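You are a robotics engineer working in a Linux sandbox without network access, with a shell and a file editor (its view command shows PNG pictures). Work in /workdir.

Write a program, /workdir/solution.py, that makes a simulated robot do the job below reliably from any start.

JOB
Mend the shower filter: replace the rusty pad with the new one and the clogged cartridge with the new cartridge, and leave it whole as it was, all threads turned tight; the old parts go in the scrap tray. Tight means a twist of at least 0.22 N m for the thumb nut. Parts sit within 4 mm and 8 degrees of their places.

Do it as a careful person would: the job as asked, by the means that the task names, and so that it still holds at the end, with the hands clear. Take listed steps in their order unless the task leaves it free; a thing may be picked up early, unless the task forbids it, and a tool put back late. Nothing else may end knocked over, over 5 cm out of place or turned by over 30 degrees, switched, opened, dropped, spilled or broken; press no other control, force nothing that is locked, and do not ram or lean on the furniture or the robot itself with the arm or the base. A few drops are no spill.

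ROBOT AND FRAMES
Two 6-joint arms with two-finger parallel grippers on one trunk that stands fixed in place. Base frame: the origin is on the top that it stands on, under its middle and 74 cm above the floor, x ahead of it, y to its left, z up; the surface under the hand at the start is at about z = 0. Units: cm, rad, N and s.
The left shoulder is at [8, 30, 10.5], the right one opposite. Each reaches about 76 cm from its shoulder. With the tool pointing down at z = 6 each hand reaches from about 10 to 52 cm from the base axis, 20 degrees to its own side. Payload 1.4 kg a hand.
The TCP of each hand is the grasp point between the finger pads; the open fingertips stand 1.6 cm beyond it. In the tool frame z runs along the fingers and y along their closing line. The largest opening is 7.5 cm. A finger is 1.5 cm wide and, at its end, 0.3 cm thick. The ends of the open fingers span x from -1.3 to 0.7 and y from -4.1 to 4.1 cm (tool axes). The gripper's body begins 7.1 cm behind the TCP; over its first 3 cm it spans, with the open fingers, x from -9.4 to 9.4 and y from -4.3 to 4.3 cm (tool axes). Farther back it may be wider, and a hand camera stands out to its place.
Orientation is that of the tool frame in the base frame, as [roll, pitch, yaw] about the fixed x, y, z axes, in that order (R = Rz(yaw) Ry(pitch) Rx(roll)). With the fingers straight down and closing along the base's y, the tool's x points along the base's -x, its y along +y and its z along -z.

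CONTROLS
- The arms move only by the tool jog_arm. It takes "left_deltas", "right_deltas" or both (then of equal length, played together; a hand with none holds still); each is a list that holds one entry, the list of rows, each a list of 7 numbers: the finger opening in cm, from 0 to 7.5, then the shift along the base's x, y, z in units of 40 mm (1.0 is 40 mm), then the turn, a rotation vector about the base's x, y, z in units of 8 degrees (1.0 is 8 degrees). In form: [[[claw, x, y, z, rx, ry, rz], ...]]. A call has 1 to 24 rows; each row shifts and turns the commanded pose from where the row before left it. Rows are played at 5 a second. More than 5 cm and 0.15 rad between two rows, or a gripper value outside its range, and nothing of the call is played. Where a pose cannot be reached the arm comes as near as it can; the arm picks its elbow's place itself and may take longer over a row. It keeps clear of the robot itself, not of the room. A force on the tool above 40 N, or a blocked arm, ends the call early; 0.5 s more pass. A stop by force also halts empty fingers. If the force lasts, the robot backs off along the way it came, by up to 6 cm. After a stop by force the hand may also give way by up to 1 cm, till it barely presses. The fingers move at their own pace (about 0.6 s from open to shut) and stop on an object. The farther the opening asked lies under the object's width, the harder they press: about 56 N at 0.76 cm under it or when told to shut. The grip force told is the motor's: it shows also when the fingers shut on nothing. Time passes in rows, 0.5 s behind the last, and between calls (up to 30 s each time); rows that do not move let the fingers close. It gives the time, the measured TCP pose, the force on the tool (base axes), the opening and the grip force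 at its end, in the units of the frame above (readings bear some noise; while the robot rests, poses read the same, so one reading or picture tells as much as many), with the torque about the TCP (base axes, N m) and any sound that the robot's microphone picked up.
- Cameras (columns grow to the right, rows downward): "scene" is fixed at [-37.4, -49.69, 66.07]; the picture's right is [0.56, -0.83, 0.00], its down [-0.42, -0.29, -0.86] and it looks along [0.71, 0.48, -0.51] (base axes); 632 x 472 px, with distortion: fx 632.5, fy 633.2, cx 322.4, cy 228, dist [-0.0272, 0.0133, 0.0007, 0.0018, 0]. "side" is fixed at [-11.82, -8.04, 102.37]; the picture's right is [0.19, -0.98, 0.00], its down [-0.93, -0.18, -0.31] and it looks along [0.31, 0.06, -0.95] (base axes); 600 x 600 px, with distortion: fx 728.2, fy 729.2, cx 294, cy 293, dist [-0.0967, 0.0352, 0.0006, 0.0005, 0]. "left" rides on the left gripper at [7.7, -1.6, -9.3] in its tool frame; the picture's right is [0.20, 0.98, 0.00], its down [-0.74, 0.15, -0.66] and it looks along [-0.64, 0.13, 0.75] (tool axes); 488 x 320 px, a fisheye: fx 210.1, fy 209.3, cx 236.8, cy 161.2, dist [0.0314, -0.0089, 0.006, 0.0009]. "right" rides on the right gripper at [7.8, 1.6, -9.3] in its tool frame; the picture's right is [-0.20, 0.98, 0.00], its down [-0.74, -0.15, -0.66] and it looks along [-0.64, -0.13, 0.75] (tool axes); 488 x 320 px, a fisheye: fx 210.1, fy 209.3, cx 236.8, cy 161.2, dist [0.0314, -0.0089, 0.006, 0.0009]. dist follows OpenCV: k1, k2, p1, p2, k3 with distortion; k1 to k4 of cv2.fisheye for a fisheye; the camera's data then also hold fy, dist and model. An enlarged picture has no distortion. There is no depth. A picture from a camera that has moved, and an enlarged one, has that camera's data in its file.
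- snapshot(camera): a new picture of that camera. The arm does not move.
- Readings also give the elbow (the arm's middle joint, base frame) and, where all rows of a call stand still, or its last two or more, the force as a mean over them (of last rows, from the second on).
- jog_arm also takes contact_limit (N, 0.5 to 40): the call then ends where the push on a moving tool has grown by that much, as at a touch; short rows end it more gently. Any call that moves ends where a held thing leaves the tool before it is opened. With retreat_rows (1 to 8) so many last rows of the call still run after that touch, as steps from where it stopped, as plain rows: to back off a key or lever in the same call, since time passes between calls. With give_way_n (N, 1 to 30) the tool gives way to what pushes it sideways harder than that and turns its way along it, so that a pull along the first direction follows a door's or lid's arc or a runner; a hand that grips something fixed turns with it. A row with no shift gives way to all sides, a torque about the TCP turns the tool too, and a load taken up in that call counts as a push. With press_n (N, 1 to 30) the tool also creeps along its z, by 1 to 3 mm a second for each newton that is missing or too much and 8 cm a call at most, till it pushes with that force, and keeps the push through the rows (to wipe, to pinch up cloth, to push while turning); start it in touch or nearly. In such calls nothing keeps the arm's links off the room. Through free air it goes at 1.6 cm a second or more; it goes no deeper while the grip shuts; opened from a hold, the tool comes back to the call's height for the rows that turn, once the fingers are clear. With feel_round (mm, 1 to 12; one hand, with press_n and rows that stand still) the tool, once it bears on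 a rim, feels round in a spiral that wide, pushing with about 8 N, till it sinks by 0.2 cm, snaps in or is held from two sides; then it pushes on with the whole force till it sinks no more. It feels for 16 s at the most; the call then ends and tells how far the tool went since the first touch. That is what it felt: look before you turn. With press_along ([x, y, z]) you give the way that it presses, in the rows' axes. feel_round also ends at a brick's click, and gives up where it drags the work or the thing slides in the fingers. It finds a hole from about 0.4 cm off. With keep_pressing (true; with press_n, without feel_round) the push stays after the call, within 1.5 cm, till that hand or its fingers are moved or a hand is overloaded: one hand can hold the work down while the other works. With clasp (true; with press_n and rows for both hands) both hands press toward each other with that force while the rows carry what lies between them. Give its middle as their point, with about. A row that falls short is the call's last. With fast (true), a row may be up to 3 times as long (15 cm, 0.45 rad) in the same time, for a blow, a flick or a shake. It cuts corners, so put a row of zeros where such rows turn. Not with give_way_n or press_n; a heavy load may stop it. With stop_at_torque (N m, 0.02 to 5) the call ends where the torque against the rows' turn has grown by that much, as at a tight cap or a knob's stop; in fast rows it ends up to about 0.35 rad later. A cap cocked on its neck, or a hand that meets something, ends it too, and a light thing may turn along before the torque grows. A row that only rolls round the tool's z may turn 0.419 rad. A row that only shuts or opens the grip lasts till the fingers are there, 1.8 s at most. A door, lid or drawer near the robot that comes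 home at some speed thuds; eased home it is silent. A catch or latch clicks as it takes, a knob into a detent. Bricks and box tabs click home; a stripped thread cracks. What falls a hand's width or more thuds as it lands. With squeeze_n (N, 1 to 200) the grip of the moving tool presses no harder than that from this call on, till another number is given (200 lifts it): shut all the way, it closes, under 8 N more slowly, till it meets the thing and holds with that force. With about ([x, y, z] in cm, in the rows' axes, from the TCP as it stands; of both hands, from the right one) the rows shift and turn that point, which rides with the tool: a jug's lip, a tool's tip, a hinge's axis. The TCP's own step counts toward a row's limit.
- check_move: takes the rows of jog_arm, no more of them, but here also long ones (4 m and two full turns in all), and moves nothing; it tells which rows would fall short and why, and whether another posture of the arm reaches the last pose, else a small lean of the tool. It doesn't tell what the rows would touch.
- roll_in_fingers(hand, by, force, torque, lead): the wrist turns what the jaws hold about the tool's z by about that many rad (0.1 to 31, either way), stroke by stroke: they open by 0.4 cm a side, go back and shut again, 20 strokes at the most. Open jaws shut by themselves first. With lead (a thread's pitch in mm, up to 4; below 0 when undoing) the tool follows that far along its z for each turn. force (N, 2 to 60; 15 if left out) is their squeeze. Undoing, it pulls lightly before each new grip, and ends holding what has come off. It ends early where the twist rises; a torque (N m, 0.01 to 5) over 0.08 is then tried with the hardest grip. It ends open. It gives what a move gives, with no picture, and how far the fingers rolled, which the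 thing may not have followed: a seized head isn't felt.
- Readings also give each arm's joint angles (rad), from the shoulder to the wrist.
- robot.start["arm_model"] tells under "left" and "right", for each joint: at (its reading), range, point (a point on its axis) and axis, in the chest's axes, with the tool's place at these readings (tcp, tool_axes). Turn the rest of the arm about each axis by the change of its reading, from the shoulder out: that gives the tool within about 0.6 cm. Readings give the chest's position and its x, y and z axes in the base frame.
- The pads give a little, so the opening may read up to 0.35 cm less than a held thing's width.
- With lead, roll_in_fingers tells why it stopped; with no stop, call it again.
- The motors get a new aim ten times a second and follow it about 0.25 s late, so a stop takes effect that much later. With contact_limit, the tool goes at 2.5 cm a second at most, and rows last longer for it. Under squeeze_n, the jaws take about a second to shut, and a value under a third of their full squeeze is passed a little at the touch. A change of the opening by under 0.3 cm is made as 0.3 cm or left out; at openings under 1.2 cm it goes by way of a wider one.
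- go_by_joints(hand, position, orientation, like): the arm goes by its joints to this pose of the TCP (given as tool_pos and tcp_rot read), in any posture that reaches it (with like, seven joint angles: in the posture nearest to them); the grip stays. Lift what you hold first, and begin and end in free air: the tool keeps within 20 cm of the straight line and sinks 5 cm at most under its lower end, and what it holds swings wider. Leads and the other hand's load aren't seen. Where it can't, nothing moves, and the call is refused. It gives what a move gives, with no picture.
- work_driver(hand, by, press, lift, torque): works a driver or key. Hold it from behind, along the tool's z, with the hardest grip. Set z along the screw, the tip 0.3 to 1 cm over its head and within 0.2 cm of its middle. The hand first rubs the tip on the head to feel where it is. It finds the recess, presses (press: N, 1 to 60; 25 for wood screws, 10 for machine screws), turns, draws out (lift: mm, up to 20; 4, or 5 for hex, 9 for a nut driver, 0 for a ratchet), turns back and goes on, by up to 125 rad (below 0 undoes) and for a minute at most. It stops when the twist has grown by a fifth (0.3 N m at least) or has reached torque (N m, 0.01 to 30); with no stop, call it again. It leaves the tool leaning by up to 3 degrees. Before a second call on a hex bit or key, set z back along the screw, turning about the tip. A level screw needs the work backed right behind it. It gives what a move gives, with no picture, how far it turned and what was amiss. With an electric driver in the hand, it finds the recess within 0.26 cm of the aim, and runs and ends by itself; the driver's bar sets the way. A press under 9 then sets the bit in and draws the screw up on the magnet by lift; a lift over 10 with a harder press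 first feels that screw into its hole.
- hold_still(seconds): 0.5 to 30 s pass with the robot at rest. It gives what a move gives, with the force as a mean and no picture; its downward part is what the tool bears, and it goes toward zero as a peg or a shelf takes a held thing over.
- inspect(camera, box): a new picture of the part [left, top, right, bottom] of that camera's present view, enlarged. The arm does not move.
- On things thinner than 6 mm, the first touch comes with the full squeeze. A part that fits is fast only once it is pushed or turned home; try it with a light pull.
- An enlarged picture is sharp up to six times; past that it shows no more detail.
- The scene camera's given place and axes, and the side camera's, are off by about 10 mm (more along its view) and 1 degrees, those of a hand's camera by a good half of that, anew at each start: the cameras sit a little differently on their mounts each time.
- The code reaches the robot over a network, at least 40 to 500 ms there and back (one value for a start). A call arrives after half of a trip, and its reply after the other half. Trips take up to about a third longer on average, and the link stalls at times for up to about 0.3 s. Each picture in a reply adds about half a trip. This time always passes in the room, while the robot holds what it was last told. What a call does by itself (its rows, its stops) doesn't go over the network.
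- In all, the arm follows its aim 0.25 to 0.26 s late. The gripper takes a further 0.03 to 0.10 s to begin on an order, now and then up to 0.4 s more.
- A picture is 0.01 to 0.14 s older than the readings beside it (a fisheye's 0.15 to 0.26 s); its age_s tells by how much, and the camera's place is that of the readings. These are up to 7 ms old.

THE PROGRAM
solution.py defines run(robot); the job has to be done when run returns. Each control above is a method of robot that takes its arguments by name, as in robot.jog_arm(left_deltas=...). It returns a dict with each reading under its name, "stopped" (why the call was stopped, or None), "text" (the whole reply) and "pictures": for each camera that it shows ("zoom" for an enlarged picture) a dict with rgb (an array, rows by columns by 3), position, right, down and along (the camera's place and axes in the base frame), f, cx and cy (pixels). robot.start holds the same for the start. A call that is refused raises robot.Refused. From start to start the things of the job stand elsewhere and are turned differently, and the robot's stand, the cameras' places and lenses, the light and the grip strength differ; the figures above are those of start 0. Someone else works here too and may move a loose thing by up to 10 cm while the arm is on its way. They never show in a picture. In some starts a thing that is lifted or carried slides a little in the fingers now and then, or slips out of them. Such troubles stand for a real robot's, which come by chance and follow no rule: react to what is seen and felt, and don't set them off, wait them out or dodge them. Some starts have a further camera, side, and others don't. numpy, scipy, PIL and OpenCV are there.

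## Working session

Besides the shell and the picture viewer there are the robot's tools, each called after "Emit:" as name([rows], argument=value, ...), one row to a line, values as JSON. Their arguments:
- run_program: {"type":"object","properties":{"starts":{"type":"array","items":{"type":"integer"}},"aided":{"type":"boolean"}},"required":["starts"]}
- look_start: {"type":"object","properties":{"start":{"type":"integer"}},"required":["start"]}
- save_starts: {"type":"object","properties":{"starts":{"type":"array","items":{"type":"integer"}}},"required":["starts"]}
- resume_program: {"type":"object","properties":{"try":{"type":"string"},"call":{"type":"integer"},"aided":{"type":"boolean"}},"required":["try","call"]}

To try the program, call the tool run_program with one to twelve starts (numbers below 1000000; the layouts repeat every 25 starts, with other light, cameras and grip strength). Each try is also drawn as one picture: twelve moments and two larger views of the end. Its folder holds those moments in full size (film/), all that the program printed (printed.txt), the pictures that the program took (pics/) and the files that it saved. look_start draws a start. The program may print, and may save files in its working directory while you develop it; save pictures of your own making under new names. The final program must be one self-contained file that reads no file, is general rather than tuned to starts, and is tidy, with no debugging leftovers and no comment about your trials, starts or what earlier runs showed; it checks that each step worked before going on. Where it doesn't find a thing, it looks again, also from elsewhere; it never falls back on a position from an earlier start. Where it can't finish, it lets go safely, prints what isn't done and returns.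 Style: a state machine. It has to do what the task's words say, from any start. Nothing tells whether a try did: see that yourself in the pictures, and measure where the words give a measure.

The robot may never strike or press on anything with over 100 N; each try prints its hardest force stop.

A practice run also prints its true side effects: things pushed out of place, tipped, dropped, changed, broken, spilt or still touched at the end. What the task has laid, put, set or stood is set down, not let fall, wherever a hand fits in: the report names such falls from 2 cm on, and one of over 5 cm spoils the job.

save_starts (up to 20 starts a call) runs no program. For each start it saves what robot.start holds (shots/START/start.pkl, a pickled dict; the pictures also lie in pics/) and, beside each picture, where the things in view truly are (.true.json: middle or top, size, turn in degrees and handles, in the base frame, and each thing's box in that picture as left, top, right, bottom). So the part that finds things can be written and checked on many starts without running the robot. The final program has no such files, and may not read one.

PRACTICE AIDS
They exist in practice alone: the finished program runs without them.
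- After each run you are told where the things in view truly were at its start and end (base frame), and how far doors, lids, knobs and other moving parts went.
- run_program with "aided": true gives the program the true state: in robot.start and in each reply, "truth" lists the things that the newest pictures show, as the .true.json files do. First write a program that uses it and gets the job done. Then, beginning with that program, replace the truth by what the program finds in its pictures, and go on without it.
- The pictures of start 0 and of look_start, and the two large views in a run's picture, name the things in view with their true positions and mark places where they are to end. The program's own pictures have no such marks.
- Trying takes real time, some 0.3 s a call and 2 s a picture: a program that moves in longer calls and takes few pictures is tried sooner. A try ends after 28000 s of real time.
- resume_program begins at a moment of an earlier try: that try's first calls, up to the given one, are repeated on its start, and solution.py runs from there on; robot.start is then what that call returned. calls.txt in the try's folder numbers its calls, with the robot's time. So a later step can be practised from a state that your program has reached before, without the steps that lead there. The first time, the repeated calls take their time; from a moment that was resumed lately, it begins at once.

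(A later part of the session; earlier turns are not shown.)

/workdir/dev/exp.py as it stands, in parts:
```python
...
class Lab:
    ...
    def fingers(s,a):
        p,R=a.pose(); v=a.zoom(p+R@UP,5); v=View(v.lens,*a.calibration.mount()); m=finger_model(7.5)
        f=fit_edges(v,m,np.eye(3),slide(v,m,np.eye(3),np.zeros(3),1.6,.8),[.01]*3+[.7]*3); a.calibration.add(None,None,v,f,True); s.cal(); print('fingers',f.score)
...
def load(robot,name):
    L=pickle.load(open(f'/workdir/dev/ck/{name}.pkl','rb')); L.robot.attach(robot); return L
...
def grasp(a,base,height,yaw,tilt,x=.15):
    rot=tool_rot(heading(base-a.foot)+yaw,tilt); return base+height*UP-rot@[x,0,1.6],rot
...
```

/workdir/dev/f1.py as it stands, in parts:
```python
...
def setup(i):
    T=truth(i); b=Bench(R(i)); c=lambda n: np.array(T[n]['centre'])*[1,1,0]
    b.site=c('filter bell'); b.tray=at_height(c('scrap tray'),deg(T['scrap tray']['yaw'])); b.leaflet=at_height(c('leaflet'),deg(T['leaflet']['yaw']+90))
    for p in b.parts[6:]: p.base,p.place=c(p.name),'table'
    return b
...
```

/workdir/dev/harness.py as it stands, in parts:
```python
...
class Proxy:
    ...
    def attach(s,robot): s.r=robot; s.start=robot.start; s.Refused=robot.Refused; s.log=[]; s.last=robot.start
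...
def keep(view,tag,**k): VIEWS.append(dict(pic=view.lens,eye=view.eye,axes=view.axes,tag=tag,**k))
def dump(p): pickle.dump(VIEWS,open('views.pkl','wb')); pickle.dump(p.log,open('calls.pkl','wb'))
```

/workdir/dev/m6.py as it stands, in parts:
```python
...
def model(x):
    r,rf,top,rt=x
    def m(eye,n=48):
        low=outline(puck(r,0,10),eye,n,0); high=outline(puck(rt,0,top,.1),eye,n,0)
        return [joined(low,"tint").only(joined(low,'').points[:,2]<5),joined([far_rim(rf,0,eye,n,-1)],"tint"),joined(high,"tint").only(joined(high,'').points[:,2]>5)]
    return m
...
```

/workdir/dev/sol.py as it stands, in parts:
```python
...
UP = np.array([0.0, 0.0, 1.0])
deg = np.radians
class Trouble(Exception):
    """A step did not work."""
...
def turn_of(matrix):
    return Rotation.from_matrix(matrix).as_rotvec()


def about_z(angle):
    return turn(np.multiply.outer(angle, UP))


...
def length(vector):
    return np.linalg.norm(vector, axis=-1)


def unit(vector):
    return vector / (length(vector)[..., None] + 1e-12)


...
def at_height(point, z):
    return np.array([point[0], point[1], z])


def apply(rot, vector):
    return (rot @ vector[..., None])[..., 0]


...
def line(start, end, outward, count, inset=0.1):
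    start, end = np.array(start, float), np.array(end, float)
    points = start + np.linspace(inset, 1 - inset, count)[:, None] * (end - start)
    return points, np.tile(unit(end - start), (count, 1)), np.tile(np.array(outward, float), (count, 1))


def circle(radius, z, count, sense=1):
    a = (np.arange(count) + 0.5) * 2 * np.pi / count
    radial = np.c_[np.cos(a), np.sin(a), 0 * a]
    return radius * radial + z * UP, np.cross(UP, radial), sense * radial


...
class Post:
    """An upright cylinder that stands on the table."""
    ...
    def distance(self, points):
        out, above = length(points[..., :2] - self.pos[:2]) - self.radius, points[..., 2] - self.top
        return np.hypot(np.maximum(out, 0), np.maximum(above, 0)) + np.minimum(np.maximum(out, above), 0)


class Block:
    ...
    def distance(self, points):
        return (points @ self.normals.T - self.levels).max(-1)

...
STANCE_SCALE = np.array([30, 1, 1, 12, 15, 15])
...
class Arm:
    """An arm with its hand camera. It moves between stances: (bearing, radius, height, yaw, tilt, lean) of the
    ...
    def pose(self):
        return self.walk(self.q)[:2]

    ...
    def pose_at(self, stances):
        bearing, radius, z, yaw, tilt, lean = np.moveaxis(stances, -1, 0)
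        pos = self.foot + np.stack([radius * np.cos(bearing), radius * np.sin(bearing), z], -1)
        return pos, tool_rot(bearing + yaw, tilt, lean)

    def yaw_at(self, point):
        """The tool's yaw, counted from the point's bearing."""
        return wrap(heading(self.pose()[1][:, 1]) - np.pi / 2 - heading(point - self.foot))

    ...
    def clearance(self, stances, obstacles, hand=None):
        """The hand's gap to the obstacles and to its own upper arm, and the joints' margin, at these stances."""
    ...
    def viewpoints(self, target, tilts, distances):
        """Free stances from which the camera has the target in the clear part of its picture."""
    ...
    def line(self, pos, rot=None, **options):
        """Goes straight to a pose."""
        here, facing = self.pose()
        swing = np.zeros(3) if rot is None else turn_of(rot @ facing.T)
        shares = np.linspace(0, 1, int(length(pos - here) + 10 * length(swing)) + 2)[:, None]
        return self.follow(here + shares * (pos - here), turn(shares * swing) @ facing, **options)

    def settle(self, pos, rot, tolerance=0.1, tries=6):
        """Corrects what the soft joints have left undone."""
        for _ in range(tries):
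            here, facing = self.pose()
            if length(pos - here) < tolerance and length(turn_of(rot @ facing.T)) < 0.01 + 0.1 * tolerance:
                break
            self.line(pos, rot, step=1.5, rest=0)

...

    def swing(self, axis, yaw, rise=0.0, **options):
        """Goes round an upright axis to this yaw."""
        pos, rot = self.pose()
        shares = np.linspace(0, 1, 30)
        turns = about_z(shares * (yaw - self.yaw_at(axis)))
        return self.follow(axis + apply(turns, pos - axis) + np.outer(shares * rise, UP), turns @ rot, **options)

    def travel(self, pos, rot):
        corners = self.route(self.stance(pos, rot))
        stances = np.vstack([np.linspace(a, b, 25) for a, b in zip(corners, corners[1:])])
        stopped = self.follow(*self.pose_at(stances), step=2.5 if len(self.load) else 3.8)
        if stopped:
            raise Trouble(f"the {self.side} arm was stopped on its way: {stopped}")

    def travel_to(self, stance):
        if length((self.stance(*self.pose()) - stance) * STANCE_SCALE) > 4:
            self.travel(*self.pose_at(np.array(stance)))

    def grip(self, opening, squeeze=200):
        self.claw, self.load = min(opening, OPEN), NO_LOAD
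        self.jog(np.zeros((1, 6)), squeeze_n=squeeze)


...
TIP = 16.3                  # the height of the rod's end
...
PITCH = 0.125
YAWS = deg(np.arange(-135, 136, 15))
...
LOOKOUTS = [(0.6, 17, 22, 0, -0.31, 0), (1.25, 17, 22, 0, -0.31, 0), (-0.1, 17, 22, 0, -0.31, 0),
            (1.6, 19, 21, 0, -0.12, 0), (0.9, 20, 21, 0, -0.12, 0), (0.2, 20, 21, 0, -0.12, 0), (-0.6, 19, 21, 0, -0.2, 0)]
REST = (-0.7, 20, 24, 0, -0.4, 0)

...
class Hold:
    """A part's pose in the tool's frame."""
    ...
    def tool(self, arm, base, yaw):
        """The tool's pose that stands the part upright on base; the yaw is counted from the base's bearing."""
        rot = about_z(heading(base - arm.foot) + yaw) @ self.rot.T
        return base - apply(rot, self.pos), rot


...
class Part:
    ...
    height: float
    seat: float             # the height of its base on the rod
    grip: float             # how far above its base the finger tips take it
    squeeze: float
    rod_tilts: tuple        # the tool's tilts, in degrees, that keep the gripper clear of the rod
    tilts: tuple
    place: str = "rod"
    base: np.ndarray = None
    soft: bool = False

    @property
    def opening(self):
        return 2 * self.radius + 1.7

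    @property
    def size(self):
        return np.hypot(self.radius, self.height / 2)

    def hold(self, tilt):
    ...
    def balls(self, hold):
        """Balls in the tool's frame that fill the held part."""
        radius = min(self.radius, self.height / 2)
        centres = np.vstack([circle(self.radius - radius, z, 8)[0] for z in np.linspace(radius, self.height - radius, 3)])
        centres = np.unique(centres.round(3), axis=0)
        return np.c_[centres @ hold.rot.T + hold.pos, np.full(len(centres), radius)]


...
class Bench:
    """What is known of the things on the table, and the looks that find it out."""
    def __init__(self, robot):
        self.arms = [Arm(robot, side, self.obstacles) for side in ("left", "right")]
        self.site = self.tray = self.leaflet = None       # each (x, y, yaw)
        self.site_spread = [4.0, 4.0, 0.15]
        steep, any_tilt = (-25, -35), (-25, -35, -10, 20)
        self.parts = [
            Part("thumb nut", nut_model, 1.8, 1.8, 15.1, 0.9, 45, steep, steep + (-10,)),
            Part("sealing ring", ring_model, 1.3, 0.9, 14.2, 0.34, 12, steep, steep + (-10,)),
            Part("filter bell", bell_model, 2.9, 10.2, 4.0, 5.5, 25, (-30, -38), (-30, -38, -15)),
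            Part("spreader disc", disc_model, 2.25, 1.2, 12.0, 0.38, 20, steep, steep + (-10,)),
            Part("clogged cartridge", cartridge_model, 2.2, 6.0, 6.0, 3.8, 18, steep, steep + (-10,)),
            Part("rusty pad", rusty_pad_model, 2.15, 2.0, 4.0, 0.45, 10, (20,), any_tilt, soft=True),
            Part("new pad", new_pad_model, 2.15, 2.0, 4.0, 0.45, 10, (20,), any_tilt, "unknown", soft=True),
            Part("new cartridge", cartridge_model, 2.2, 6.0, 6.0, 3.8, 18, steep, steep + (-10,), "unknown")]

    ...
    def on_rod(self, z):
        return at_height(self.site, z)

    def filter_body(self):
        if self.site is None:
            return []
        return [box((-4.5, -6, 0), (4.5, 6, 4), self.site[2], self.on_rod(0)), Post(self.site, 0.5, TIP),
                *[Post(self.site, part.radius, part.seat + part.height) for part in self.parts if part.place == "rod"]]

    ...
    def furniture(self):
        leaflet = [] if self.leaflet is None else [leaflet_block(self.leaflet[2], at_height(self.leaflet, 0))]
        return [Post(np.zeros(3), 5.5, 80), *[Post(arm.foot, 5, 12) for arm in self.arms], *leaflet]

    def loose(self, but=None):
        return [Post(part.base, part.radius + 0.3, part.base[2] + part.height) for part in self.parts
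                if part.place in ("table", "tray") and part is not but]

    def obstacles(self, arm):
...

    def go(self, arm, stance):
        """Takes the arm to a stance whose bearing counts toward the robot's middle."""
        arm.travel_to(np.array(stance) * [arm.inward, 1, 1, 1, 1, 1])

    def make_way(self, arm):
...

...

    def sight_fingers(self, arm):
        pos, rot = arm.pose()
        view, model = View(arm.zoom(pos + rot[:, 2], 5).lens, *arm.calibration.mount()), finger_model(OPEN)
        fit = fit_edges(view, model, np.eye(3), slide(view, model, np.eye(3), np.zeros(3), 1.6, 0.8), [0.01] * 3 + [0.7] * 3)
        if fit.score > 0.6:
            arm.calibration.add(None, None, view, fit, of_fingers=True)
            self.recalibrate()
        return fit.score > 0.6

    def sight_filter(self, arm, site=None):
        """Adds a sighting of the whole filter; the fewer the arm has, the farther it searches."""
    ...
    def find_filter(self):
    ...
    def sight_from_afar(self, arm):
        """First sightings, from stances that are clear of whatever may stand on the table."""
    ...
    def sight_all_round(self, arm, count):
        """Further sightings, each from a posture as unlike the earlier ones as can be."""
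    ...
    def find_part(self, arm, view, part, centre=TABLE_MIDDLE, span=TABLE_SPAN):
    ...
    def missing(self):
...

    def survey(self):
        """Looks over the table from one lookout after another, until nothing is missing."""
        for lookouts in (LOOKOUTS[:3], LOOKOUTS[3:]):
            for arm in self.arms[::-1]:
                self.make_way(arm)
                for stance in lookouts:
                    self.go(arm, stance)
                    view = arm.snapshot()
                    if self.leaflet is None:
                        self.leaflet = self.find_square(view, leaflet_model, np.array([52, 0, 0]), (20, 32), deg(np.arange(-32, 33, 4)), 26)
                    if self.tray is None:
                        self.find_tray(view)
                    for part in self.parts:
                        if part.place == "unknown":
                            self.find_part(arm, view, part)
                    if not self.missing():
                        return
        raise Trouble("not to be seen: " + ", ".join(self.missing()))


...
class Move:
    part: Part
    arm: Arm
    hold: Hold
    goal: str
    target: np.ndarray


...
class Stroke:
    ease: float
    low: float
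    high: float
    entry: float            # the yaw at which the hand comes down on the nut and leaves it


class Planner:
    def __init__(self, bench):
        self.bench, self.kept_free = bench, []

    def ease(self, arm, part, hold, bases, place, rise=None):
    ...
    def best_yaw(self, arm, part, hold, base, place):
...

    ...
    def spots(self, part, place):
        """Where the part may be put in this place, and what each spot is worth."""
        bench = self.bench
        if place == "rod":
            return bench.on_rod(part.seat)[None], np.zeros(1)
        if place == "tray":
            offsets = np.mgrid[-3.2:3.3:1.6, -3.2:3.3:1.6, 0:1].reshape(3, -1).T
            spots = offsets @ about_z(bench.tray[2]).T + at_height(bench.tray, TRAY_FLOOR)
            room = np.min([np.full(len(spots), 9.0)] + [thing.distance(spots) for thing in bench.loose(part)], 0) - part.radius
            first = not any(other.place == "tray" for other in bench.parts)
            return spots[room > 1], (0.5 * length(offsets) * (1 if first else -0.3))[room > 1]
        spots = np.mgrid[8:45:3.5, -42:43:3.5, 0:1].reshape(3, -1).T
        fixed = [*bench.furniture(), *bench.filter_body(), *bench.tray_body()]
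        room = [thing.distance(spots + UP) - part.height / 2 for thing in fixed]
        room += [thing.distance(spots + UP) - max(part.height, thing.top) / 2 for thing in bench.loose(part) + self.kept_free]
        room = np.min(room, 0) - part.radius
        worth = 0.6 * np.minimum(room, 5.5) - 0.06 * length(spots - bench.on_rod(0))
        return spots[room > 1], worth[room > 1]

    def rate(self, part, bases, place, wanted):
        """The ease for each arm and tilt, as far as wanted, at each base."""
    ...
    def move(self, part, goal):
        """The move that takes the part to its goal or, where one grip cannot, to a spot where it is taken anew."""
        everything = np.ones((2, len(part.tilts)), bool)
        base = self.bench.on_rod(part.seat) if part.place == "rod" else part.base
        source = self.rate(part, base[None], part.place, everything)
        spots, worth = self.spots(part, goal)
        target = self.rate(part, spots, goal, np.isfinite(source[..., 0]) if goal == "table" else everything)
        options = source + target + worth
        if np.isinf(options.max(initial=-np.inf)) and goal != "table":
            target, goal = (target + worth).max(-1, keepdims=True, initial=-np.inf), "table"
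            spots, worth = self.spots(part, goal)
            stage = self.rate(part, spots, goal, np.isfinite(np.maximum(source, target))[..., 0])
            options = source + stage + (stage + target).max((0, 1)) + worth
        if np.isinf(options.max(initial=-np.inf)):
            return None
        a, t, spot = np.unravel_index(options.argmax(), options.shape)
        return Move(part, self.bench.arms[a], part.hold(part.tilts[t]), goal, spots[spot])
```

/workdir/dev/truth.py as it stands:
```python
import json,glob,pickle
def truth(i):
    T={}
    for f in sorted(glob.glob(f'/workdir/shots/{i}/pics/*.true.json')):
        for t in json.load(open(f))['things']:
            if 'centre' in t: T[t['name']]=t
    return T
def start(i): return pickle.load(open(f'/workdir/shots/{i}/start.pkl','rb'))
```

```bash
cd /workdir/dev && cat > src/80_job.py <<'E'
# ---------------------------------------------------------------- the job

TIGHT = 0.45                # N m beyond the joints' friction, with a good margin over what is asked
NUT_TRAVEL = 0.78           # from its seat to the end of the thread
MOST_SETBACKS = 14
AIMS = np.vstack([np.zeros(3), circle(0.2, 0, 5)[0], np.zeros(3), circle(0.38, 0, 8)[0], np.zeros(3)])


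class Job:
    """The state machine. Each state is a method that does one step, checks it and returns the next state."""

    def __init__(self, robot):
        self.robot, self.bench = robot, Bench(robot)
        self.planner = Planner(self.bench)
        self.nut, ring, self.bell, disc, old_cartridge, old_pad, new_pad, new_cartridge = self.bench.parts
        self.scrap = [old_cartridge, old_pad]
        self.wanted = [new_pad, new_cartridge, disc, self.bell, ring, self.nut]
        self.move, self.tight, self.setbacks = None, False, 0

    def step(self, state):
        try:
            return state()
        except (Trouble, self.robot.Refused) as trouble:
            print(f"{state.__name__}: {trouble}")
            self.setbacks += 1
            return self.recover if self.setbacks <= MOST_SETBACKS else self.give_up

    # ---- getting to know the bench

    def calibrate(self):
        bench = self.bench
        for arm in bench.arms:
            for stance in (DRAWN_IN, *LOOKOUTS[:3]):
                bench.go(arm, stance)
                if bench.sight_fingers(arm):
                    break
            else:
                raise Trouble(f"the {arm.side} camera does not make out its fingers")
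        bench.find_filter()
        for arm in bench.arms:
            bench.make_way(arm)
            bench.sight_from_afar(arm)
        bench.fix_site()
        return self.survey

    def survey(self):
        self.bench.survey()
        return self.refine

    def refine(self):
        """Calibrates the arms in the postures in which they will work at the rod."""
        bench = self.bench
        for arm in bench.arms:
            bench.make_way(arm)
            bench.sight_all_round(arm, 4)
            for stance in self.planner.working_stances(arm):
                arm.travel_to(stance)
                bench.sight_filter(arm)
        self.planner.keep_room_for(self.bell)
        return self.choose

    # ---- what comes next

    def next_step(self):
        """The part that is to be moved next and its goal, as they follow from where the parts are."""
        stack = sorted((part for part in self.bench.parts if part.place == "rod"), key=lambda part: part.seat + part.height)
        for part in self.scrap:
            if part.place not in ("rod", "tray"):
                return part, "tray"
        if stack != self.wanted[:len(stack)]:
            return stack[-1], "tray" if stack[-1] in self.scrap else "table"
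        if len(stack) < len(self.wanted):
            return self.wanted[len(stack)], "rod"
        return (None, None) if self.tight else (self.nut, "table")

    def choose(self):
        if self.bench.missing():
            return self.find
        part, goal = self.next_step()
        if part is None:
            return self.check
        self.move = self.planner.move(part, goal)
        if self.move is None:
            raise Trouble(f"neither hand gets the {part.name} to the {goal}")
        return self.take

    def find(self):
        for part in self.bench.parts:
            if part.place == "unknown" and part.base is not None:
                self.bench.search_near(part)
        self.bench.survey()
        return self.choose

    # ---- taking a part

    def take(self):
        part, arm, hold = self.move.part, self.move.arm, self.move.hold
        yaw, hover = self.planner.best_yaw(arm, part, hold, part.base, part.place), part.hover(part.place)
        self.bench.make_way(arm)
        arm.grip(part.opening)
        arm.travel(*hold.tool(arm, part.base + hover * UP, yaw))
        if part is self.nut and part.place == "rod":
            return self.unscrew
        for rise, span in ((hover, 2.5), (0.25, 0.7)):
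            arm.line(*hold.tool(arm, part.base + rise * UP, yaw))
            if part.place != "rod":
                seen = look_at(arm, part, part.base, span)
                if seen is None or length(seen - part.base) > span + 0.2:
                    arm.rise(hover - rise)
                    part.base, part.place = (part.base, "unknown") if seen is None else (seen, part.place)
                    return self.choose
                part.base = seen
                arm.line(*hold.tool(arm, seen + rise * UP, yaw), rest=0)
        self.close(part.base, yaw)
        return self.lift

    def close(self, base, yaw):
        """Shuts the fingers on the part that stands on base."""
        part, arm, hold = self.move.part, self.move.arm, self.move.hold
        arm.settle(*hold.tool(arm, base, yaw), tries=3)
        arm.grip(0, part.squeeze)
        if not -(1.3 if part.soft else 0.45) < arm.width - 2 * part.radius < 0.3:
            width = arm.width
            arm.grip(part.opening)
            raise Trouble(f"the fingers shut to {width:.1f} cm, which is not on the {part.name}")

    def bear(self, hold):
        self.move.hold, arm = hold, self.move.arm
        arm.load, arm.load_width = self.move.part.balls(hold), arm.width

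    def lift(self):
        part, arm, hold = self.move.part, self.move.arm, self.move.hold
        pos, rot = arm.pose()
        if part is not self.nut or part.place != "rod":
            hold = Hold(hold.rot, rot.T @ (part.base - pos) * [1, 0, 1])
        self.bear(hold)
        clear = part.base[2] + part.hover(part.place) if part.place != "table" else part.base[2] + 3
        part.place = "hand"
        for _ in range(8):
            if self.held_base()[2] > clear - 0.3:
                return self.thread if self.move.goal == "rod" else self.set_down
            arm.rise(min(4.0, clear - self.held_base()[2]), step=1.5)
        raise Trouble(f"the {part.name} does not come free")

    def held_base(self):
        pos, rot = self.move.arm.pose()
        return pos + rot @ self.move.hold.pos

    def measure(self):
        """Sees how the part sits in the fingers."""
        hold = look_in_fingers(self.move.arm, self.move.part, self.move.hold)
        if hold is not None:
            self.bear(hold)

    # ---- setting it down

    def set_down(self):
        move, part, arm = self.move, self.move.part, self.move.arm
        yaw = self.planner.best_yaw(arm, part, move.hold, move.target, move.goal)
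        arm.travel(*move.hold.tool(arm, move.target + part.hover(move.goal) * UP, yaw))
        self.measure()
        pos, rot = move.hold.tool(arm, move.target + 1.5 * UP, yaw)
        arm.line(pos, rot)
        arm.settle(pos, rot, 0.2, 2)
        if not arm.touch_down(3.0):
            raise Trouble(f"the {part.name} finds nothing to stand on")
        self.release(move.goal)
        seen = look_at(arm, part, part.base, 1.0)
        part.base, part.place = (part.base, "unknown") if seen is None else (seen, part.place)
        return self.choose

    def release(self, place):
        part, arm = self.move.part, self.move.arm
        part.base, part.place = self.held_base(), place
        arm.grip(part.opening)
        arm.rise(part.hover(place) + 0.3, step=2.0)

    # ---- putting it on the rod

    def thread(self):
        move, part, arm = self.move, self.move.part, self.move.arm
        yaw = self.planner.best_yaw(arm, part, move.hold, self.bench.on_rod(part.seat), "rod")
        arm.travel(*self.planner.beside_rod(move, yaw))
        self.measure()
        arm.line(*move.hold.tool(arm, self.bench.on_rod(TIP + 1.0), yaw))
        for gate in part.gates:
            self.pass_gate(gate, yaw)
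        if part is self.nut:
            return self.screw
        while self.held_base()[2] > part.seat + 1.8:
            before = self.held_base()[2]
            arm.rise(-min(3.0, before - part.seat - 1.3), step=1.2)
            if before - self.held_base()[2] < 0.2:
                raise Trouble(f"the {part.name} sticks on the rod")
        if not arm.touch_down(2.8) or abs(self.held_base()[2] - part.seat) > 0.5:
            raise Trouble(f"the {part.name} does not reach its seat")
        self.release("rod")
        part.base = self.bench.on_rod(part.seat)
        return self.choose

    def pass_gate(self, gate, yaw):
        """Gets the part's base past a height at which it may catch, aiming ever farther round the rod's axis."""
        move, arm = self.move, self.move.arm
        rim = gate
        for aim in AIMS:
            pos, rot = move.hold.tool(arm, self.bench.on_rod(gate + 0.5) + aim, yaw)
            arm.line(pos, rot, step=1.5)
            arm.settle(pos, rot, 0.07, 5)
            arm.rise(gate - 0.85 - self.held_base()[2], step=0.4, rest=2)
            rim = max(rim, self.held_base()[2])
            if self.held_base()[2] < rim - 0.3:
                return
            arm.rise(1.6)
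            if move.part is not self.bell:
                self.measure()
        raise Trouble(f"the {move.part.name} does not go on the rod")

    # ---- the nut

    def grip_nut(self, height, yaw):
        arm, axis = self.move.arm, self.bench.on_rod(height)
        arm.grip(2 * self.nut.radius + 1.2)
        arm.swing(axis, yaw, rest=0)
        self.close(axis, yaw)

    def unscrew(self):
        arm, nut, axis = self.move.arm, self.nut, self.bench.on_rod(0)
        stroke = self.planner.stroke(arm, nut, self.move.hold)
        arm.line(*self.move.hold.tool(arm, nut.base, stroke.entry))
        for _ in range(int(deg(9 * 360) / stroke.span)):
            self.grip_nut(nut.base[2], stroke.low)
            before = arm.pose()[0][2]
            arm.swing(axis, stroke.high, rise=0.6, rest=2)
            if arm.pose()[0][2] - before > 0.35:
                arm.swing(axis, stroke.entry, rise=0.8)
                return self.lift
            arm.rise(-0.55, rest=0)
            nut.base[2] = min(nut.base[2] + PITCH * stroke.span / deg(360), nut.seat + NUT_TRAVEL)
        raise Trouble("the thumb nut does not come off")

    def screw(self):
        """Runs the nut down until the twist rises, then tightens it in small steps."""
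        arm, nut, axis = self.move.arm, self.nut, self.bench.on_rod(0)
        stroke = self.planner.stroke(arm, nut, self.move.hold)
        arm.swing(axis, stroke.low, rest=2)
        nut.base, nut.place = self.bench.on_rod(nut.seat + NUT_TRAVEL), "rod"
        self.move.hold, idle, snug = self.move.grasp, [arm.torque[2]], False
        for _ in range(int(deg(10 * 360) / stroke.span)):
            self.grip_nut(nut.base[2], stroke.high)
            if not snug:
                arm.rise(-0.15 * (len(idle) < 4), rest=0)
                snug = bool(arm.swing(axis, stroke.low, rest=2, stop_at_torque=0.2))
                idle += [] if snug else [arm.torque[2]]
                snug = snug or arm.torque[2] > np.median(idle) + 0.2
                nut.base[2] = max(nut.base[2] - PITCH * stroke.span / deg(360), nut.seat)
                continue
            twists = []
            while arm.yaw_at(axis) > stroke.low and len(twists) < 50 and not self.tight:
                arm.swing(axis, arm.yaw_at(axis) - deg(3), rest=2)
                twists.append(arm.torque[2] - np.median(idle))
                self.tight = min([0, *twists][-2:]) > TIGHT and arm.width > 2 * nut.radius - 0.5
            if self.tight:
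                arm.swing(axis, arm.yaw_at(axis) + deg(3), rest=0)
                arm.grip(nut.opening)
                arm.swing(axis, stroke.entry)
                arm.rise(nut.hover("rod") + 0.3)
                return self.choose
            snug = twists[-1] > 0.15
        raise Trouble("the thumb nut does not get tight")

    # ---- the end

    def check(self):
        for arm in self.bench.arms:
            self.bench.go(arm, REST)
        print("The filter is mended.")
        return None

    def recover(self):
        return self.give_up

    def give_up(self):
        print("Not done.")
        return None


def run(robot):
    job = Job(robot)
    state = job.calibrate
    while state is not None:
        state = job.step(state)
E
python3 - <<'E'
s=open('/workdir/dev/src/70_plan.py').read()
s=s.replace('''    hold: Hold
    goal: str
    target: np.ndarray
''','''    grasp: Hold             # as planned
    hold: Hold              # as last seen
    goal: str
    target: np.ndarray
''')
s=s.replace('''leaves it

''','''leaves it

    @property
    def span(self):
        return self.high - self.low

''',1)
s=s.replace('''        base = self.bench.on_rod(part.seat) if part.place == "rod" else part.base
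        source = self.rate(part, base[None], part.place, everything)''','''        source = self.rate(part, part.base[None], part.place, everything)''')
s=s.replace('''        return Move(part, self.bench.arms[a], part.hold(part.tilts[t]), goal, spots[spot])
''','''        return Move(part, self.bench.arms[a], part.hold(part.tilts[t]), part.hold(part.tilts[t]), goal, spots[spot])

    def keep_room_for(self, part):
        move = self.move(part, "table")
        self.kept_free = {part: Post(move.target, part.radius, part.height)} if move else {}

    def working_stances(self, arm):
        """Stances over the whole filter that are like those in which the hand will work at the rod."""
        stances = []
        for part in self.bench.parts[0], self.bench.parts[5]:
            hold = part.hold(part.rod_tilts[0])
            ease = self.ease(arm, part, hold, part.base[None], "rod")[0]
            sides = [YAWS < -0.5, YAWS > 0.5] + ([] if part.soft else [np.abs(YAWS) < 0.3])
            yaws = [YAWS[side][ease[side].argmax()] for side in sides if np.isfinite(ease[side].max())]
            stances += [arm.stance(*hold.tool(arm, self.bench.on_rod(TIP + 3), yaw)) for yaw in yaws]
        stances = np.reshape(stances, (-1, 6))
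        gap, margin = arm.clearance(stances, self.bench.obstacles(arm))
        return stances[(gap > 1) & (margin > 0.03)]

    def beside_rod(self, move, yaw):
        """A pose near the rod's end in which the held part shows against a clear background."""
        arm, over = move.arm, self.bench.on_rod(TIP + 1.3)
        pos, rot = move.hold.tool(arm, over, yaw)
        sides = apply(about_z(deg([0, 180, 90, 270])), unit(at_height(rot[:, 1], 0)))
        places = pos + (move.part.radius + 2.6) * sides
        gap, margin = arm.clearance(arm.stance(places, np.array([rot] * 4)), self.bench.obstacles(arm))
        ease = np.minimum(gap, 2) + 20 * np.minimum(margin, 0.1) - [0, 0, 0.8, 0.8] - 9 * ((gap < 0.3) | (margin < 0.02))
        return places[ease.argmax()], rot
''')
s=s.replace("self.bench, self.kept_free = bench, []","self.bench, self.kept_free = bench, {}")
s=s.replace("""        room += [thing.distance(spots + UP) - max(part.height, thing.top) / 2 for thing in bench.loose(part) + self.kept_free]""",
"""        kept = [post for other, post in self.kept_free.items() if other is not part and other.place == "rod"]
        room += [thing.distance(spots + UP) - max(part.height, thing.top) / 2 for thing in bench.loose(part) + kept]""")
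open('/workdir/dev/src/70_plan.py','w').write(s)

s=open('/workdir/dev/src/65_bench.py').read()
s=s.replace("REST = (","DRAWN_IN = (0, 20, 22, 0, -0.2, 0)\nREST = (")
s=s.replace('''    soft: bool = False
''','''    soft: bool = False
    gates: tuple = (TIP,)   # the heights of its base at which it may catch on its way down the rod
''')
s=s.replace("(-30, -38), (-30, -38, -15)),","(-30, -38), (-30, -38, -15), gates=(13.2, 6.5)),")
s=s.replace('''    def sight_fingers(self, arm):''','''    def fix_site(self):
        """From here on the filter is the landmark that everything else is measured from."""
        self.site_spread = [0.01, 0.01, 0.001]
        for part in self.parts:
            if part.place == "rod":
                part.base = self.on_rod(part.seat)

    def sight_fingers(self, arm):''')
s=s.replace('''    def survey(self):
        """Looks over the table from one lookout after another, until nothing is missing."""
''','''    def search_near(self, part):
        """Looks for a part round the place where it last was, from one viewpoint after another."""
        centre = at_height(part.base, 0)
        for arm in sorted(self.arms, key=lambda each: length(each.pose()[0] - centre)):
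            self.make_way(arm)
            stances, eyes = arm.viewpoints(centre, [-25, -12, 0, 15], [24, 30, 38]), []
            for _ in range(3 if len(stances) else 0):
                places = arm.pose_at(stances)[0]
                novelty = np.min([length(places - eye) for eye in eyes], 0) if eyes else 0
                best = np.argmax(novelty - 0.3 * length((stances - arm.stance(*arm.pose())) * STANCE_SCALE))
                eyes.append(places[best])
                arm.travel_to(stances[best])
                if self.find_part(arm, arm.snapshot(), part, centre, 16):
                    return

    def survey(self):
        """Looks over the table from one lookout after another, until nothing is missing."""
        if not self.missing():
            return
''')
open('/workdir/dev/src/65_bench.py','w').write(s)

s=open('/workdir/dev/src/60_arm.py').read()
s=s.replace("if length(pos - here) < tolerance and","if length((pos - here) * [1, 1, 0.6]) < tolerance and")
s=s.replace('''    def swing(self''','''    def touch_down(self, depth):
        """Sinks in small steps until the hand falls behind its aim; tells whether it did within depth."""
        self.rise(-0.6, rest=0)
        start = self.pose()[0][2]
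        for sunk in np.arange(0.3, depth - 0.6, 0.3):
            self.rise(-0.3, rest=0)
            if self.pose()[0][2] > start - sunk + 0.3:
                return True
        return False

    def swing(self''')
open('/workdir/dev/src/60_arm.py','w').write(s)
E
cat > trace.py <<'E'
"""dev wrapper: logs looks and states, keeps views, pickles the job at each state"""
from harness import *
import harness, sol, time
from sol import *
np.set_printoptions(precision=2,suppress=True,linewidth=220)
P=None; JOB=None
def T(n):
    t=P.truth.get(n) if P else None
    return t
def tinfo(n,base=None,h=0):
    t=T(n)
    if t is None: return ''
    c=np.array(t['centre'],float)
    return ' | true %s tilt %s'%(c,t['tilt'])+('' if base is None else ' err %s'%(base+h/2*UP-c))
_fit=sol.fit_edges; FITS=[]
def fit_edges(view,model,*a,**k):
    f=_fit(view,model,*a,**k); FITS.append((view,model,f)); return f
sol.fit_edges=fit_edges
def bestfit():
    return max(FITS,key=lambda x:x[2].score) if FITS else None
def store(tag,**k):
    b=bestfit()
    if b is None: return '-'
    v,m,f=b; keep(v,tag,rot=f.rot,pos=f.pos,n=P.n,truth={a:dict(t) for a,t in P.truth.items()},**k)
    return 'v%d %.2f/%d'%(len(harness.VIEWS)-1,f.score,f.count)
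_look_at=sol.look_at
def look_at(arm,part,base,span,*a,**k):
    FITS.clear(); r=_look_at(arm,part,base,span,*a,**k); s=store('at '+part.name,name=part.name,base=np.array(base),span=span,pose=arm.pose(),width=arm.width)
    print('   look',arm.side[0],part.name,s,'NONE' if r is None else 'at %s moved %s'%(r,r-base),tinfo(part.name,r,part.height)); return r
sol.look_at=look_at
_lif=sol.look_in_fingers
def look_in_fingers(arm,part,hold):
    FITS.clear(); r=_lif(arm,part,hold); pos,rot=arm.pose(); s=store('in '+part.name,name=part.name,hold=(hold.rot,hold.pos),pose=(pos,rot),width=arm.width)
    h=r or hold; c=pos+rot@(h.pos+part.height/2*h.rot[:,2])
    print('   hand',arm.side[0],part.name,s,'NONE' if r is None else 'shift %s turn %s'%(hold.rot.T@(r.pos-hold.pos),np.degrees(turn_of(hold.rot.T@r.rot))[:2]),'w',arm.width,tinfo(part.name,c)); return r
sol.look_in_fingers=look_in_fingers
def wrapm(cls,name,after):
    f=getattr(cls,name)
    def g(self,*a,**k):
        FITS.clear(); r=f(self,*a,**k); after(self,r,*a,**k); return r
    g.__name__=name; setattr(cls,name,g)
def st(arm):
    s=arm.stance(*arm.pose()); return '(%.0f,%.0f,%.0f,%.0f,%.0f)'%(np.degrees(s[0]),s[1],s[2],np.degrees(s[3]),np.degrees(s[4]))
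def _sf(b,r,arm,site=None):
    x=bestfit(); s=store('filter')
    print('   sight',arm.side[0],st(arm),s,r,'tip off mm',None if b.site is None else (x[2].pos+16*x[2].rot[:,2]-b.on_rod(16))*10,np.round(x[2].shares,2))
wrapm(Bench,'sight_filter',_sf)
wrapm(Bench,'sight_fingers',lambda b,r,arm: print('   fingers',arm.side[0],store('fingers'),r))
wrapm(Bench,'find_square',lambda b,r,view,model,*a: print('   square',model.__name__,store(model.__name__),r,[(round(f.score,2),f.count) for v,m,f in FITS],tinfo('leaflet' if 'leaf' in model.__name__ else 'scrap tray')))
wrapm(Arm,'touch_down',lambda arm,r,d: print('   touch',r,'base',JOB.held_base(),'F',arm.force))
_snap=Arm.snapshot
def snapshot(arm):
    v=_snap(arm); keep(v,'snap',n=P.n,truth={a:dict(t) for a,t in P.truth.items()},pose=arm.pose(),width=arm.width); print('   snap',arm.side[0],st(arm),'v%d'%(len(harness.VIEWS)-1)); return v
Arm.snapshot=snapshot
_jog=Arm.jog
def jog(arm,rows,**k):
    r=_jog(arm,rows,**k)
    if r: print('   STOP',arm.side[0],P.n,r,st(arm))
    t=P.last['text']
    for l in t.split('\n'):
        if not l.startswith(('t:','left','right','chest')): print('   TEXT',P.n,l[:200])
    return r
Arm.jog=jog
_swing=Arm.swing; SW=[]
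def swing(arm,axis,yaw,rise=0.0,**k):
    z=arm.pose()[0][2]; y=arm.yaw_at(axis); r=_swing(arm,axis,yaw,rise,**k)
    if arm.claw==0: SW.append('%.0f/%.2f/%.2f'%(np.degrees(arm.yaw_at(axis)-y),arm.pose()[0][2]-z,arm.torque[2])+('!' if r else ''))
    return r
Arm.swing=swing
_rise=Arm.rise
def rise(arm,h,**k):
    p=arm.pose()[0]; r=_rise(arm,h,**k)
    if len(arm.load) and h<-.7: print('   sink %.2f'%h,'did',arm.pose()[0]-p,'base-rod',JOB.held_base()-JOB.bench.on_rod(0),'F',arm.force)
    return r
Arm.rise=rise
def drive(robot,ck=None,stop=None,first=None):
    global P,JOB
    if ck:
        JOB,name=pickle.load(open(ck,'rb')); P=JOB.robot; P.attach(robot); state=getattr(JOB,first or name)
    else:
        P=Proxy(robot); JOB=Job(P); state=JOB.calibrate
    os.makedirs('ck',exist_ok=True); t0=time.time(); c0=time.process_time()
    try:
        while state is not None:
            m=JOB.move; name=state.__name__
            if name!='choose':
                print('[%d t%.0f real%.0f cpu%.0f] %s'%(P.n,P.last['t'],time.time()-t0,time.process_time()-c0,name),*([m.part.name,m.arm.side,'%s>%s'%(m.part.place,m.goal),m.target,'tilt %.0f'%np.degrees(np.arctan2(m.grasp.rot[2,0],-m.grasp.rot[2,2]))] if name=='take' else []),flush=True)
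            pickle.dump((JOB,name),open('ck_%04d_%s.pkl'%(P.n,name),'wb'))
            if stop and stop(JOB,name): break
            state=JOB.step(state)
            if SW: print('   swings',' '.join(SW),tinfo('thumb nut')); SW.clear()
            if name in('calibrate',): print('   site',JOB.bench.site,tinfo('filter bell'))
        print('end: calls',P.n,'t',P.last['t'],'real %.0f cpu %.0f'%(time.time()-t0,time.process_time()-c0),'setbacks',JOB.setbacks)
    except Exception: traceback.print_exc(file=sys.stdout)
    finally: dump(P)
E
mv trace.py tracer.py
cat > ../solution.py <<'E'
import sys; sys.path.insert(0,'/workdir/dev')
import tracer
def run(robot): tracer.drive(robot)
E
python3 build.py && python3 -c "import tracer" && cat > f3.py <<'E'
from f1 import *
import itertools
worst=[]
for i in range(25):
    b=setup(i); o=[]
    for a in b.arms:
        m=np.array([a.inward,1,1,1,1,1]); S=[a.stance(*a.pose()),np.array(DRAWN_IN)*m]; L=[np.array(x)*m for x in LOOKOUTS]+[np.array(REST)*m]
        obs=[*b.furniture()[3:],*b.filter_body(),*b.loose()]
        g=[a.clearance(np.linspace(*S,20),obs)[0].min()]+[a.clearance(np.linspace(S[1],l,20),obs)[0].min() for l in L]
        o.append(g)
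    worst.append(o)
print(np.min(worst,0))
E
python3 f3.py
```

```text
[[-1.7  4.6  4.3  4.6  0.   2.7  5.2  5.   5.5]
 [-0.3  4.6  4.6  4.6  4.9  4.8  5.2  5.   5.5]]
```

```bash
cd /workdir/dev && cat > f3.py <<'E'
from f1 import *
for i in range(25):
    b=setup(i); o=[]
    for a in b.arms:
        m=np.array([a.inward,1,1,1,1,1]); S=[a.stance(*a.pose()),np.array(DRAWN_IN)*m]; L=[np.array(x)*m for x in LOOKOUTS]+[np.array(REST)*m]
        for nm,obs in (('leaf',b.furniture()[3:]),('filt',b.filter_body()),('loose',b.loose())):
            g=a.clearance(np.linspace(*S,10),obs)[0]
            if g.min()<2: print(i,a.side,nm,'start',g,b.leaflet,S[0])
            for k,l in enumerate(L):
                g=a.clearance(np.linspace(S[1],l,10),obs)[0]
                if g.min()<2.5: print(i,a.side,nm,'lookout',k,g,b.site)
E
python3 f3.py
```

```text
0 left leaf start [0.9 2.1 4.3 6.4 8.2 7.6 7.  6.4 5.9 5.5] [49.4  1.1 -0.1] [-0.  33.8 10.9  0.   0.   0. ]
0 left leaf lookout 3 [5.5 5.4 5.4 5.3 5.2 5.1 5.1 5.  4.9 0. ] [23.5 -5.   0. ]
0 left filt lookout 3 [5.5 5.4 5.4 5.3 5.2 5.1 5.1 5.  4.9 0. ] [23.5 -5.   0. ]
0 left loose lookout 3 [5.5 5.4 5.4 5.3 5.2 5.1 5.1 5.  4.9 0. ] [23.5 -5.   0. ]
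1 left leaf lookout 3 [5.5 5.4 5.4 5.3 5.2 5.1 5.1 5.  4.9 0. ] [ 28.5 -15.    0. ]
1 left filt lookout 3 [5.5 5.4 5.4 5.3 5.2 5.1 5.1 5.  4.9 0. ] [ 28.5 -15.    0. ]
1 left loose lookout 3 [5.5 5.4 5.4 5.3 5.2 5.1 5.1 5.  4.9 0. ] [ 28.5 -15.    0. ]
2 left leaf lookout 3 [5.5 5.4 5.4 5.3 5.2 5.1 5.1 5.  4.9 0. ] [28.5 10.   0. ]
2 left filt lookout 3 [5.5 5.4 5.4 5.3 5.2 5.1 5.1 5.  4.9 0. ] [28.5 10.   0. ]
2 left loose lookout 3 [5.5 5.4 5.4 5.3 5.2 5.1 5.1 5.  4.9 0. ] [28.5 10.   0. ]
3 left leaf lookout 3 [5.5 5.4 5.4 5.3 5.2 5.2 5.1 5.  4.9 0. ] [23.5 -5.   0. ]
3 left filt lookout 3 [5.5 5.4 5.4 5.3 5.2 5.2 5.1 5.  4.9 0. ] [23.5 -5.   0. ]
3 left loose lookout 3 [5.5 5.4 5.4 5.3 5.2 5.2 5.1 5.  4.9 0. ] [23.5 -5.   0. ]
4 left leaf lookout 3 [5.5 5.4 5.4 5.3 5.2 5.2 5.1 5.  4.9 0. ] [28.5 10.   0. ]
4 left filt lookout 3 [5.5 5.4 5.4 5.3 5.2 5.2 5.1 5.  4.9 0. ] [28.5 10.   0. ]
4 left loose lookout 3 [5.5 5.4 5.4 5.3 5.2 5.2 5.1 5.  4.9 0. ] [28.5 10.   0. ]
5 left leaf lookout 3 [5.5 5.4 5.4 5.3 5.2 5.1 5.1 5.  4.9 0. ] [ 28.5 -15.    0. ]
5 left filt lookout 3 [5.5 5.4 5.4 5.3 5.2 5.1 5.1 5.  4.9 0. ] [ 28.5 -15.    0. ]
5 left loose lookout 3 [5.5 5.4 5.4 5.3 5.2 5.1 5.1 5.  4.9 0. ] [ 28.5 -15.    0. ]
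6 left leaf lookout 3 [5.5 5.4 5.4 5.3 5.2 5.1 5.1 5.  4.9 0. ] [23.5 -5.   0. ]
6 left filt lookout 3 [5.5 5.4 5.4 5.3 5.2 5.1 5.1 5.  4.9 0. ] [23.5 -5.   0. ]
6 left loose lookout 3 [5.5 5.4 5.4 5.3 5.2 5.1 5.1 5.  4.9 0. ] [23.5 -5.   0. ]
6 right leaf start [-0.1  1.9  3.9  6.   8.   7.5  7.   6.4  5.9  5.5] [52.6 -3.9 -0.1] [ 0.  33.7 12.4 -0.   0.  -0. ]
7 left leaf lookout 3 [5.5 5.4 5.4 5.3 5.2 5.1 5.1 5.  4.9 0. ] [ 28.5 -15.    0. ]
7 left filt lookout 3 [5.5 5.4 5.4 5.3 5.2 5.1 5.1 5.  4.9 0. ] [ 28.5 -15.    0. ]
7 left loose lookout 3 [5.5 5.4 5.4 5.3 5.2 5.1 5.1 5.  4.9 0. ] [ 28.5 -15.    0. ]
8 left leaf lookout 3 [5.5 5.4 5.4 5.3 5.2 5.1 5.1 5.  4.9 0. ] [28.5 10.   0. ]
8 left filt lookout 3 [5.5 5.4 5.4 5.3 5.2 5.1 5.1 5.  4.9 0. ] [28.5 10.   0. ]
8 left loose lookout 3 [5.5 5.4 5.4 5.3 5.2 5.1 5.1 5.  4.9 0. ] [28.5 10.   0. ]
9 left leaf start [0.8 1.  1.3 3.  5.1 7.2 7.  6.4 5.9 5.5] [49.1  1.3  0.1] [-0.  33.8 11.3  0.   0.   0. ]
9 left leaf lookout 3 [5.5 5.4 5.4 5.3 5.2 5.1 5.1 5.  4.9 0. ] [23.5  5.   0. ]
9 left filt lookout 3 [5.5 5.4 5.4 5.3 5.2 5.1 5.1 5.  4.9 0. ] [23.5  5.   0. ]
9 left loose lookout 3 [5.5 5.4 5.4 5.3 5.2 5.1 5.1 5.  4.9 0. ] [23.5  5.   0. ]
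10 left leaf lookout 3 [5.5 5.4 5.4 5.3 5.2 5.1 5.1 5.  4.9 0. ] [18.5  0.   0. ]
10 left filt lookout 3 [5.5 5.4 5.4 5.3 5.2 5.1 5.1 5.  4.9 0. ] [18.5  0.   0. ]
10 left loose lookout 3 [5.5 5.4 5.4 5.3 5.2 5.1 5.1 5.  4.9 0. ] [18.5  0.   0. ]
11 left leaf lookout 3 [5.5 5.4 5.4 5.3 5.2 5.2 5.1 5.  4.9 0. ] [ 28.5 -10.    0. ]
11 left filt lookout 3 [5.5 5.4 5.4 5.3 5.2 5.2 5.1 5.  4.9 0. ] [ 28.5 -10.    0. ]
11 left loose lookout 3 [5.5 5.4 5.4 5.3 5.2 5.2 5.1 5.  4.9 0. ] [ 28.5 -10.    0. ]
12 left leaf start [-0.7  1.3  1.9  3.2  5.2  7.1  6.9  6.4  5.9  5.5] [54.6 11.9  0.3] [-0.  33.6 12.9  0.   0.   0. ]
12 left leaf lookout 3 [5.5 5.4 5.4 5.3 5.2 5.1 5.1 5.  4.9 0. ] [23.5 10.   0. ]
12 left filt lookout 3 [5.5 5.4 5.4 5.3 5.1 5.1 5.1 5.  4.9 0. ] [23.5 10.   0. ]
12 left loose lookout 3 [5.5 5.4 5.4 5.3 5.2 5.1 5.1 5.  4.9 0. ] [23.5 10.   0. ]
13 left leaf start [1.6 1.8 1.9 2.  2.1 2.2 4.3 6.4 5.9 5.5] [41.5  0.3  0. ] [-0.  33.5 11.5  0.   0.   0. ]
13 left leaf lookout 3 [5.5 5.4 5.4 5.3 5.2 5.2 5.1 5.  4.9 0. ] [18.5 10.   0. ]
13 left filt lookout 3 [5.5 5.4 5.4 5.3 3.7 3.4 3.8 3.1 4.6 0. ] [18.5 10.   0. ]
13 left loose lookout 3 [5.5 5.4 5.4 5.3 5.2 5.2 5.1 5.  4.9 0. ] [18.5 10.   0. ]
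14 left leaf lookout 3 [5.5 5.4 5.4 5.3 5.2 5.1 5.1 5.  4.9 0. ] [23.5 -5.   0. ]
14 left filt lookout 3 [5.5 5.4 5.4 5.3 5.2 5.1 5.1 5.  4.9 0. ] [23.5 -5.   0. ]
14 left loose lookout 3 [5.5 5.4 5.4 5.3 5.2 5.1 5.1 5.  4.9 0. ] [23.5 -5.   0. ]
14 right leaf start [-0.3  1.1  2.5  3.9  5.7  7.4  7.2  6.6  6.   5.5] [52.7 -5.3 -0.2] [ 0.2 33.4 12.2 -0.2  0.   0. ]
15 left leaf lookout 3 [5.5 5.4 5.4 5.3 5.2 5.1 5.1 5.  4.9 0. ] [ 28.5 -15.    0. ]
15 left filt lookout 3 [5.5 5.4 5.4 5.3 5.2 5.1 5.1 5.  4.9 0. ] [ 28.5 -15.    0. ]
15 left loose lookout 3 [5.5 5.4 5.4 5.3 5.2 5.1 5.1 5.  4.9 0. ] [ 28.5 -15.    0. ]
16 left leaf lookout 3 [5.5 5.4 5.4 5.3 5.2 5.2 5.1 5.  4.9 0. ] [23.5  0.   0. ]
16 left filt lookout 3 [5.5 5.4 5.4 5.3 5.2 5.2 5.1 5.  4.9 0. ] [23.5  0.   0. ]
16 left loose lookout 3 [5.5 5.4 5.4 5.3 5.2 5.2 5.1 5.  4.9 0. ] [23.5  0.   0. ]
16 right leaf start [1.  2.5 4.5 6.5 8.  7.5 6.9 6.4 5.9 5.5] [55.7 -2.3 -0.2] [ 0.  33.6 12.2 -0.   0.  -0. ]
17 left leaf start [-1.4 -1.7 -1.4 -1.2 -0.9 -0.6  1.2  3.2  5.3  5.5] [40.9  3.1  0.2] [ 0.  33.6 11.8  0.   0.  -0. ]
17 left leaf lookout 3 [5.5 5.4 5.4 5.3 5.2 5.1 5.1 5.  4.9 0. ] [18.5 10.   0. ]
17 left filt lookout 3 [5.5 5.4 5.4 5.3 3.7 3.4 3.8 3.1 4.6 0. ] [18.5 10.   0. ]
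17 left loose lookout 3 [5.5 5.4 5.4 5.3 5.2 5.1 5.1 5.  4.9 0. ] [18.5 10.   0. ]
18 left leaf lookout 3 [5.5 5.4 5.4 5.3 5.2 5.2 5.1 5.  4.9 0. ] [23.5 -5.   0. ]
18 left filt lookout 3 [5.5 5.4 5.4 5.3 5.2 5.2 5.1 5.  4.9 0. ] [23.5 -5.   0. ]
18 left loose lookout 3 [5.5 5.4 5.4 5.3 5.2 5.2 5.1 5.  4.9 0. ] [23.5 -5.   0. ]
19 left leaf start [-0.5  1.6  3.7  5.4  7.5  7.6  7.   6.4  5.9  5.5] [50.1  7.2  0. ] [-0.  33.7 11.8  0.   0.   0. ]
19 left leaf lookout 3 [5.5 5.4 5.4 5.3 5.2 5.2 5.1 5.  4.9 0. ] [23.5 -5.   0. ]
19 left filt lookout 3 [5.5 5.4 5.4 5.3 5.2 5.2 5.1 5.  4.9 0. ] [23.5 -5.   0. ]
19 left loose lookout 3 [5.5 5.4 5.4 5.3 5.2 5.2 5.1 5.  4.9 0. ] [23.5 -5.   0. ]
20 left leaf lookout 3 [5.5 5.4 5.4 5.3 5.2 5.1 5.1 5.  4.9 0. ] [18.5 -5.   0. ]
20 left filt lookout 3 [5.5 5.4 5.4 5.3 5.2 5.1 5.1 5.  4.9 0. ] [18.5 -5.   0. ]
20 left loose lookout 3 [5.5 5.4 5.4 5.3 5.2 5.1 5.1 5.  4.9 0. ] [18.5 -5.   0. ]
21 left leaf lookout 3 [5.5 5.4 5.4 5.3 5.2 5.1 5.1 5.  4.9 0. ] [23.5  0.   0. ]
21 left filt lookout 3 [5.5 5.4 5.4 5.3 5.2 5.1 5.1 5.  4.9 0. ] [23.5  0.   0. ]
21 left loose lookout 3 [5.5 5.4 5.4 5.3 5.2 5.1 5.1 5.  4.9 0. ] [23.5  0.   0. ]
22 left leaf lookout 3 [5.5 5.4 5.4 5.3 5.2 5.2 5.1 5.  4.9 0. ] [ 28.5 -15.    0. ]
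22 left filt lookout 3 [5.5 5.4 5.4 5.3 5.2 5.2 5.1 5.  4.9 0. ] [ 28.5 -15.    0. ]
22 left loose lookout 3 [5.5 5.4 5.4 5.3 5.2 5.2 5.1 5.  4.9 0. ] [ 28.5 -15.    0. ]
22 right leaf start [1.3 3.4 5.5 7.6 8.1 7.5 7.  6.4 5.9 5.5] [ 51.6 -22.6   0.1] [ 0.  33.9 12.  -0.   0.  -0. ]
23 left leaf start [0.4 2.3 4.2 6.1 7.8 7.4 6.9 6.4 5.9 5.5] [51.8 16.8  0.2] [-0.  33.4 14.2  0.   0.   0. ]
23 left leaf lookout 3 [5.5 5.4 5.4 5.3 5.2 5.2 5.1 5.  4.9 0. ] [23.5 10.   0. ]
23 left filt lookout 3 [5.5 5.4 5.4 5.3 5.1 5.2 5.1 5.  4.9 0. ] [23.5 10.   0. ]
23 left loose lookout 3 [5.5 5.4 5.4 5.3 5.2 5.2 5.1 5.  4.9 0. ] [23.5 10.   0. ]
24 left leaf lookout 3 [5.5 5.4 5.4 5.3 5.2 5.1 5.1 5.  4.9 0. ] [23.5  0.   0. ]
24 left filt lookout 3 [5.5 5.4 5.4 5.3 5.2 5.1 5.1 5.  4.9 0. ] [23.5  0.   0. ]
24 left loose lookout 3 [5.5 5.4 5.4 5.3 5.2 5.1 5.1 5.  4.9 0. ] [23.5  0.   0. ]
```

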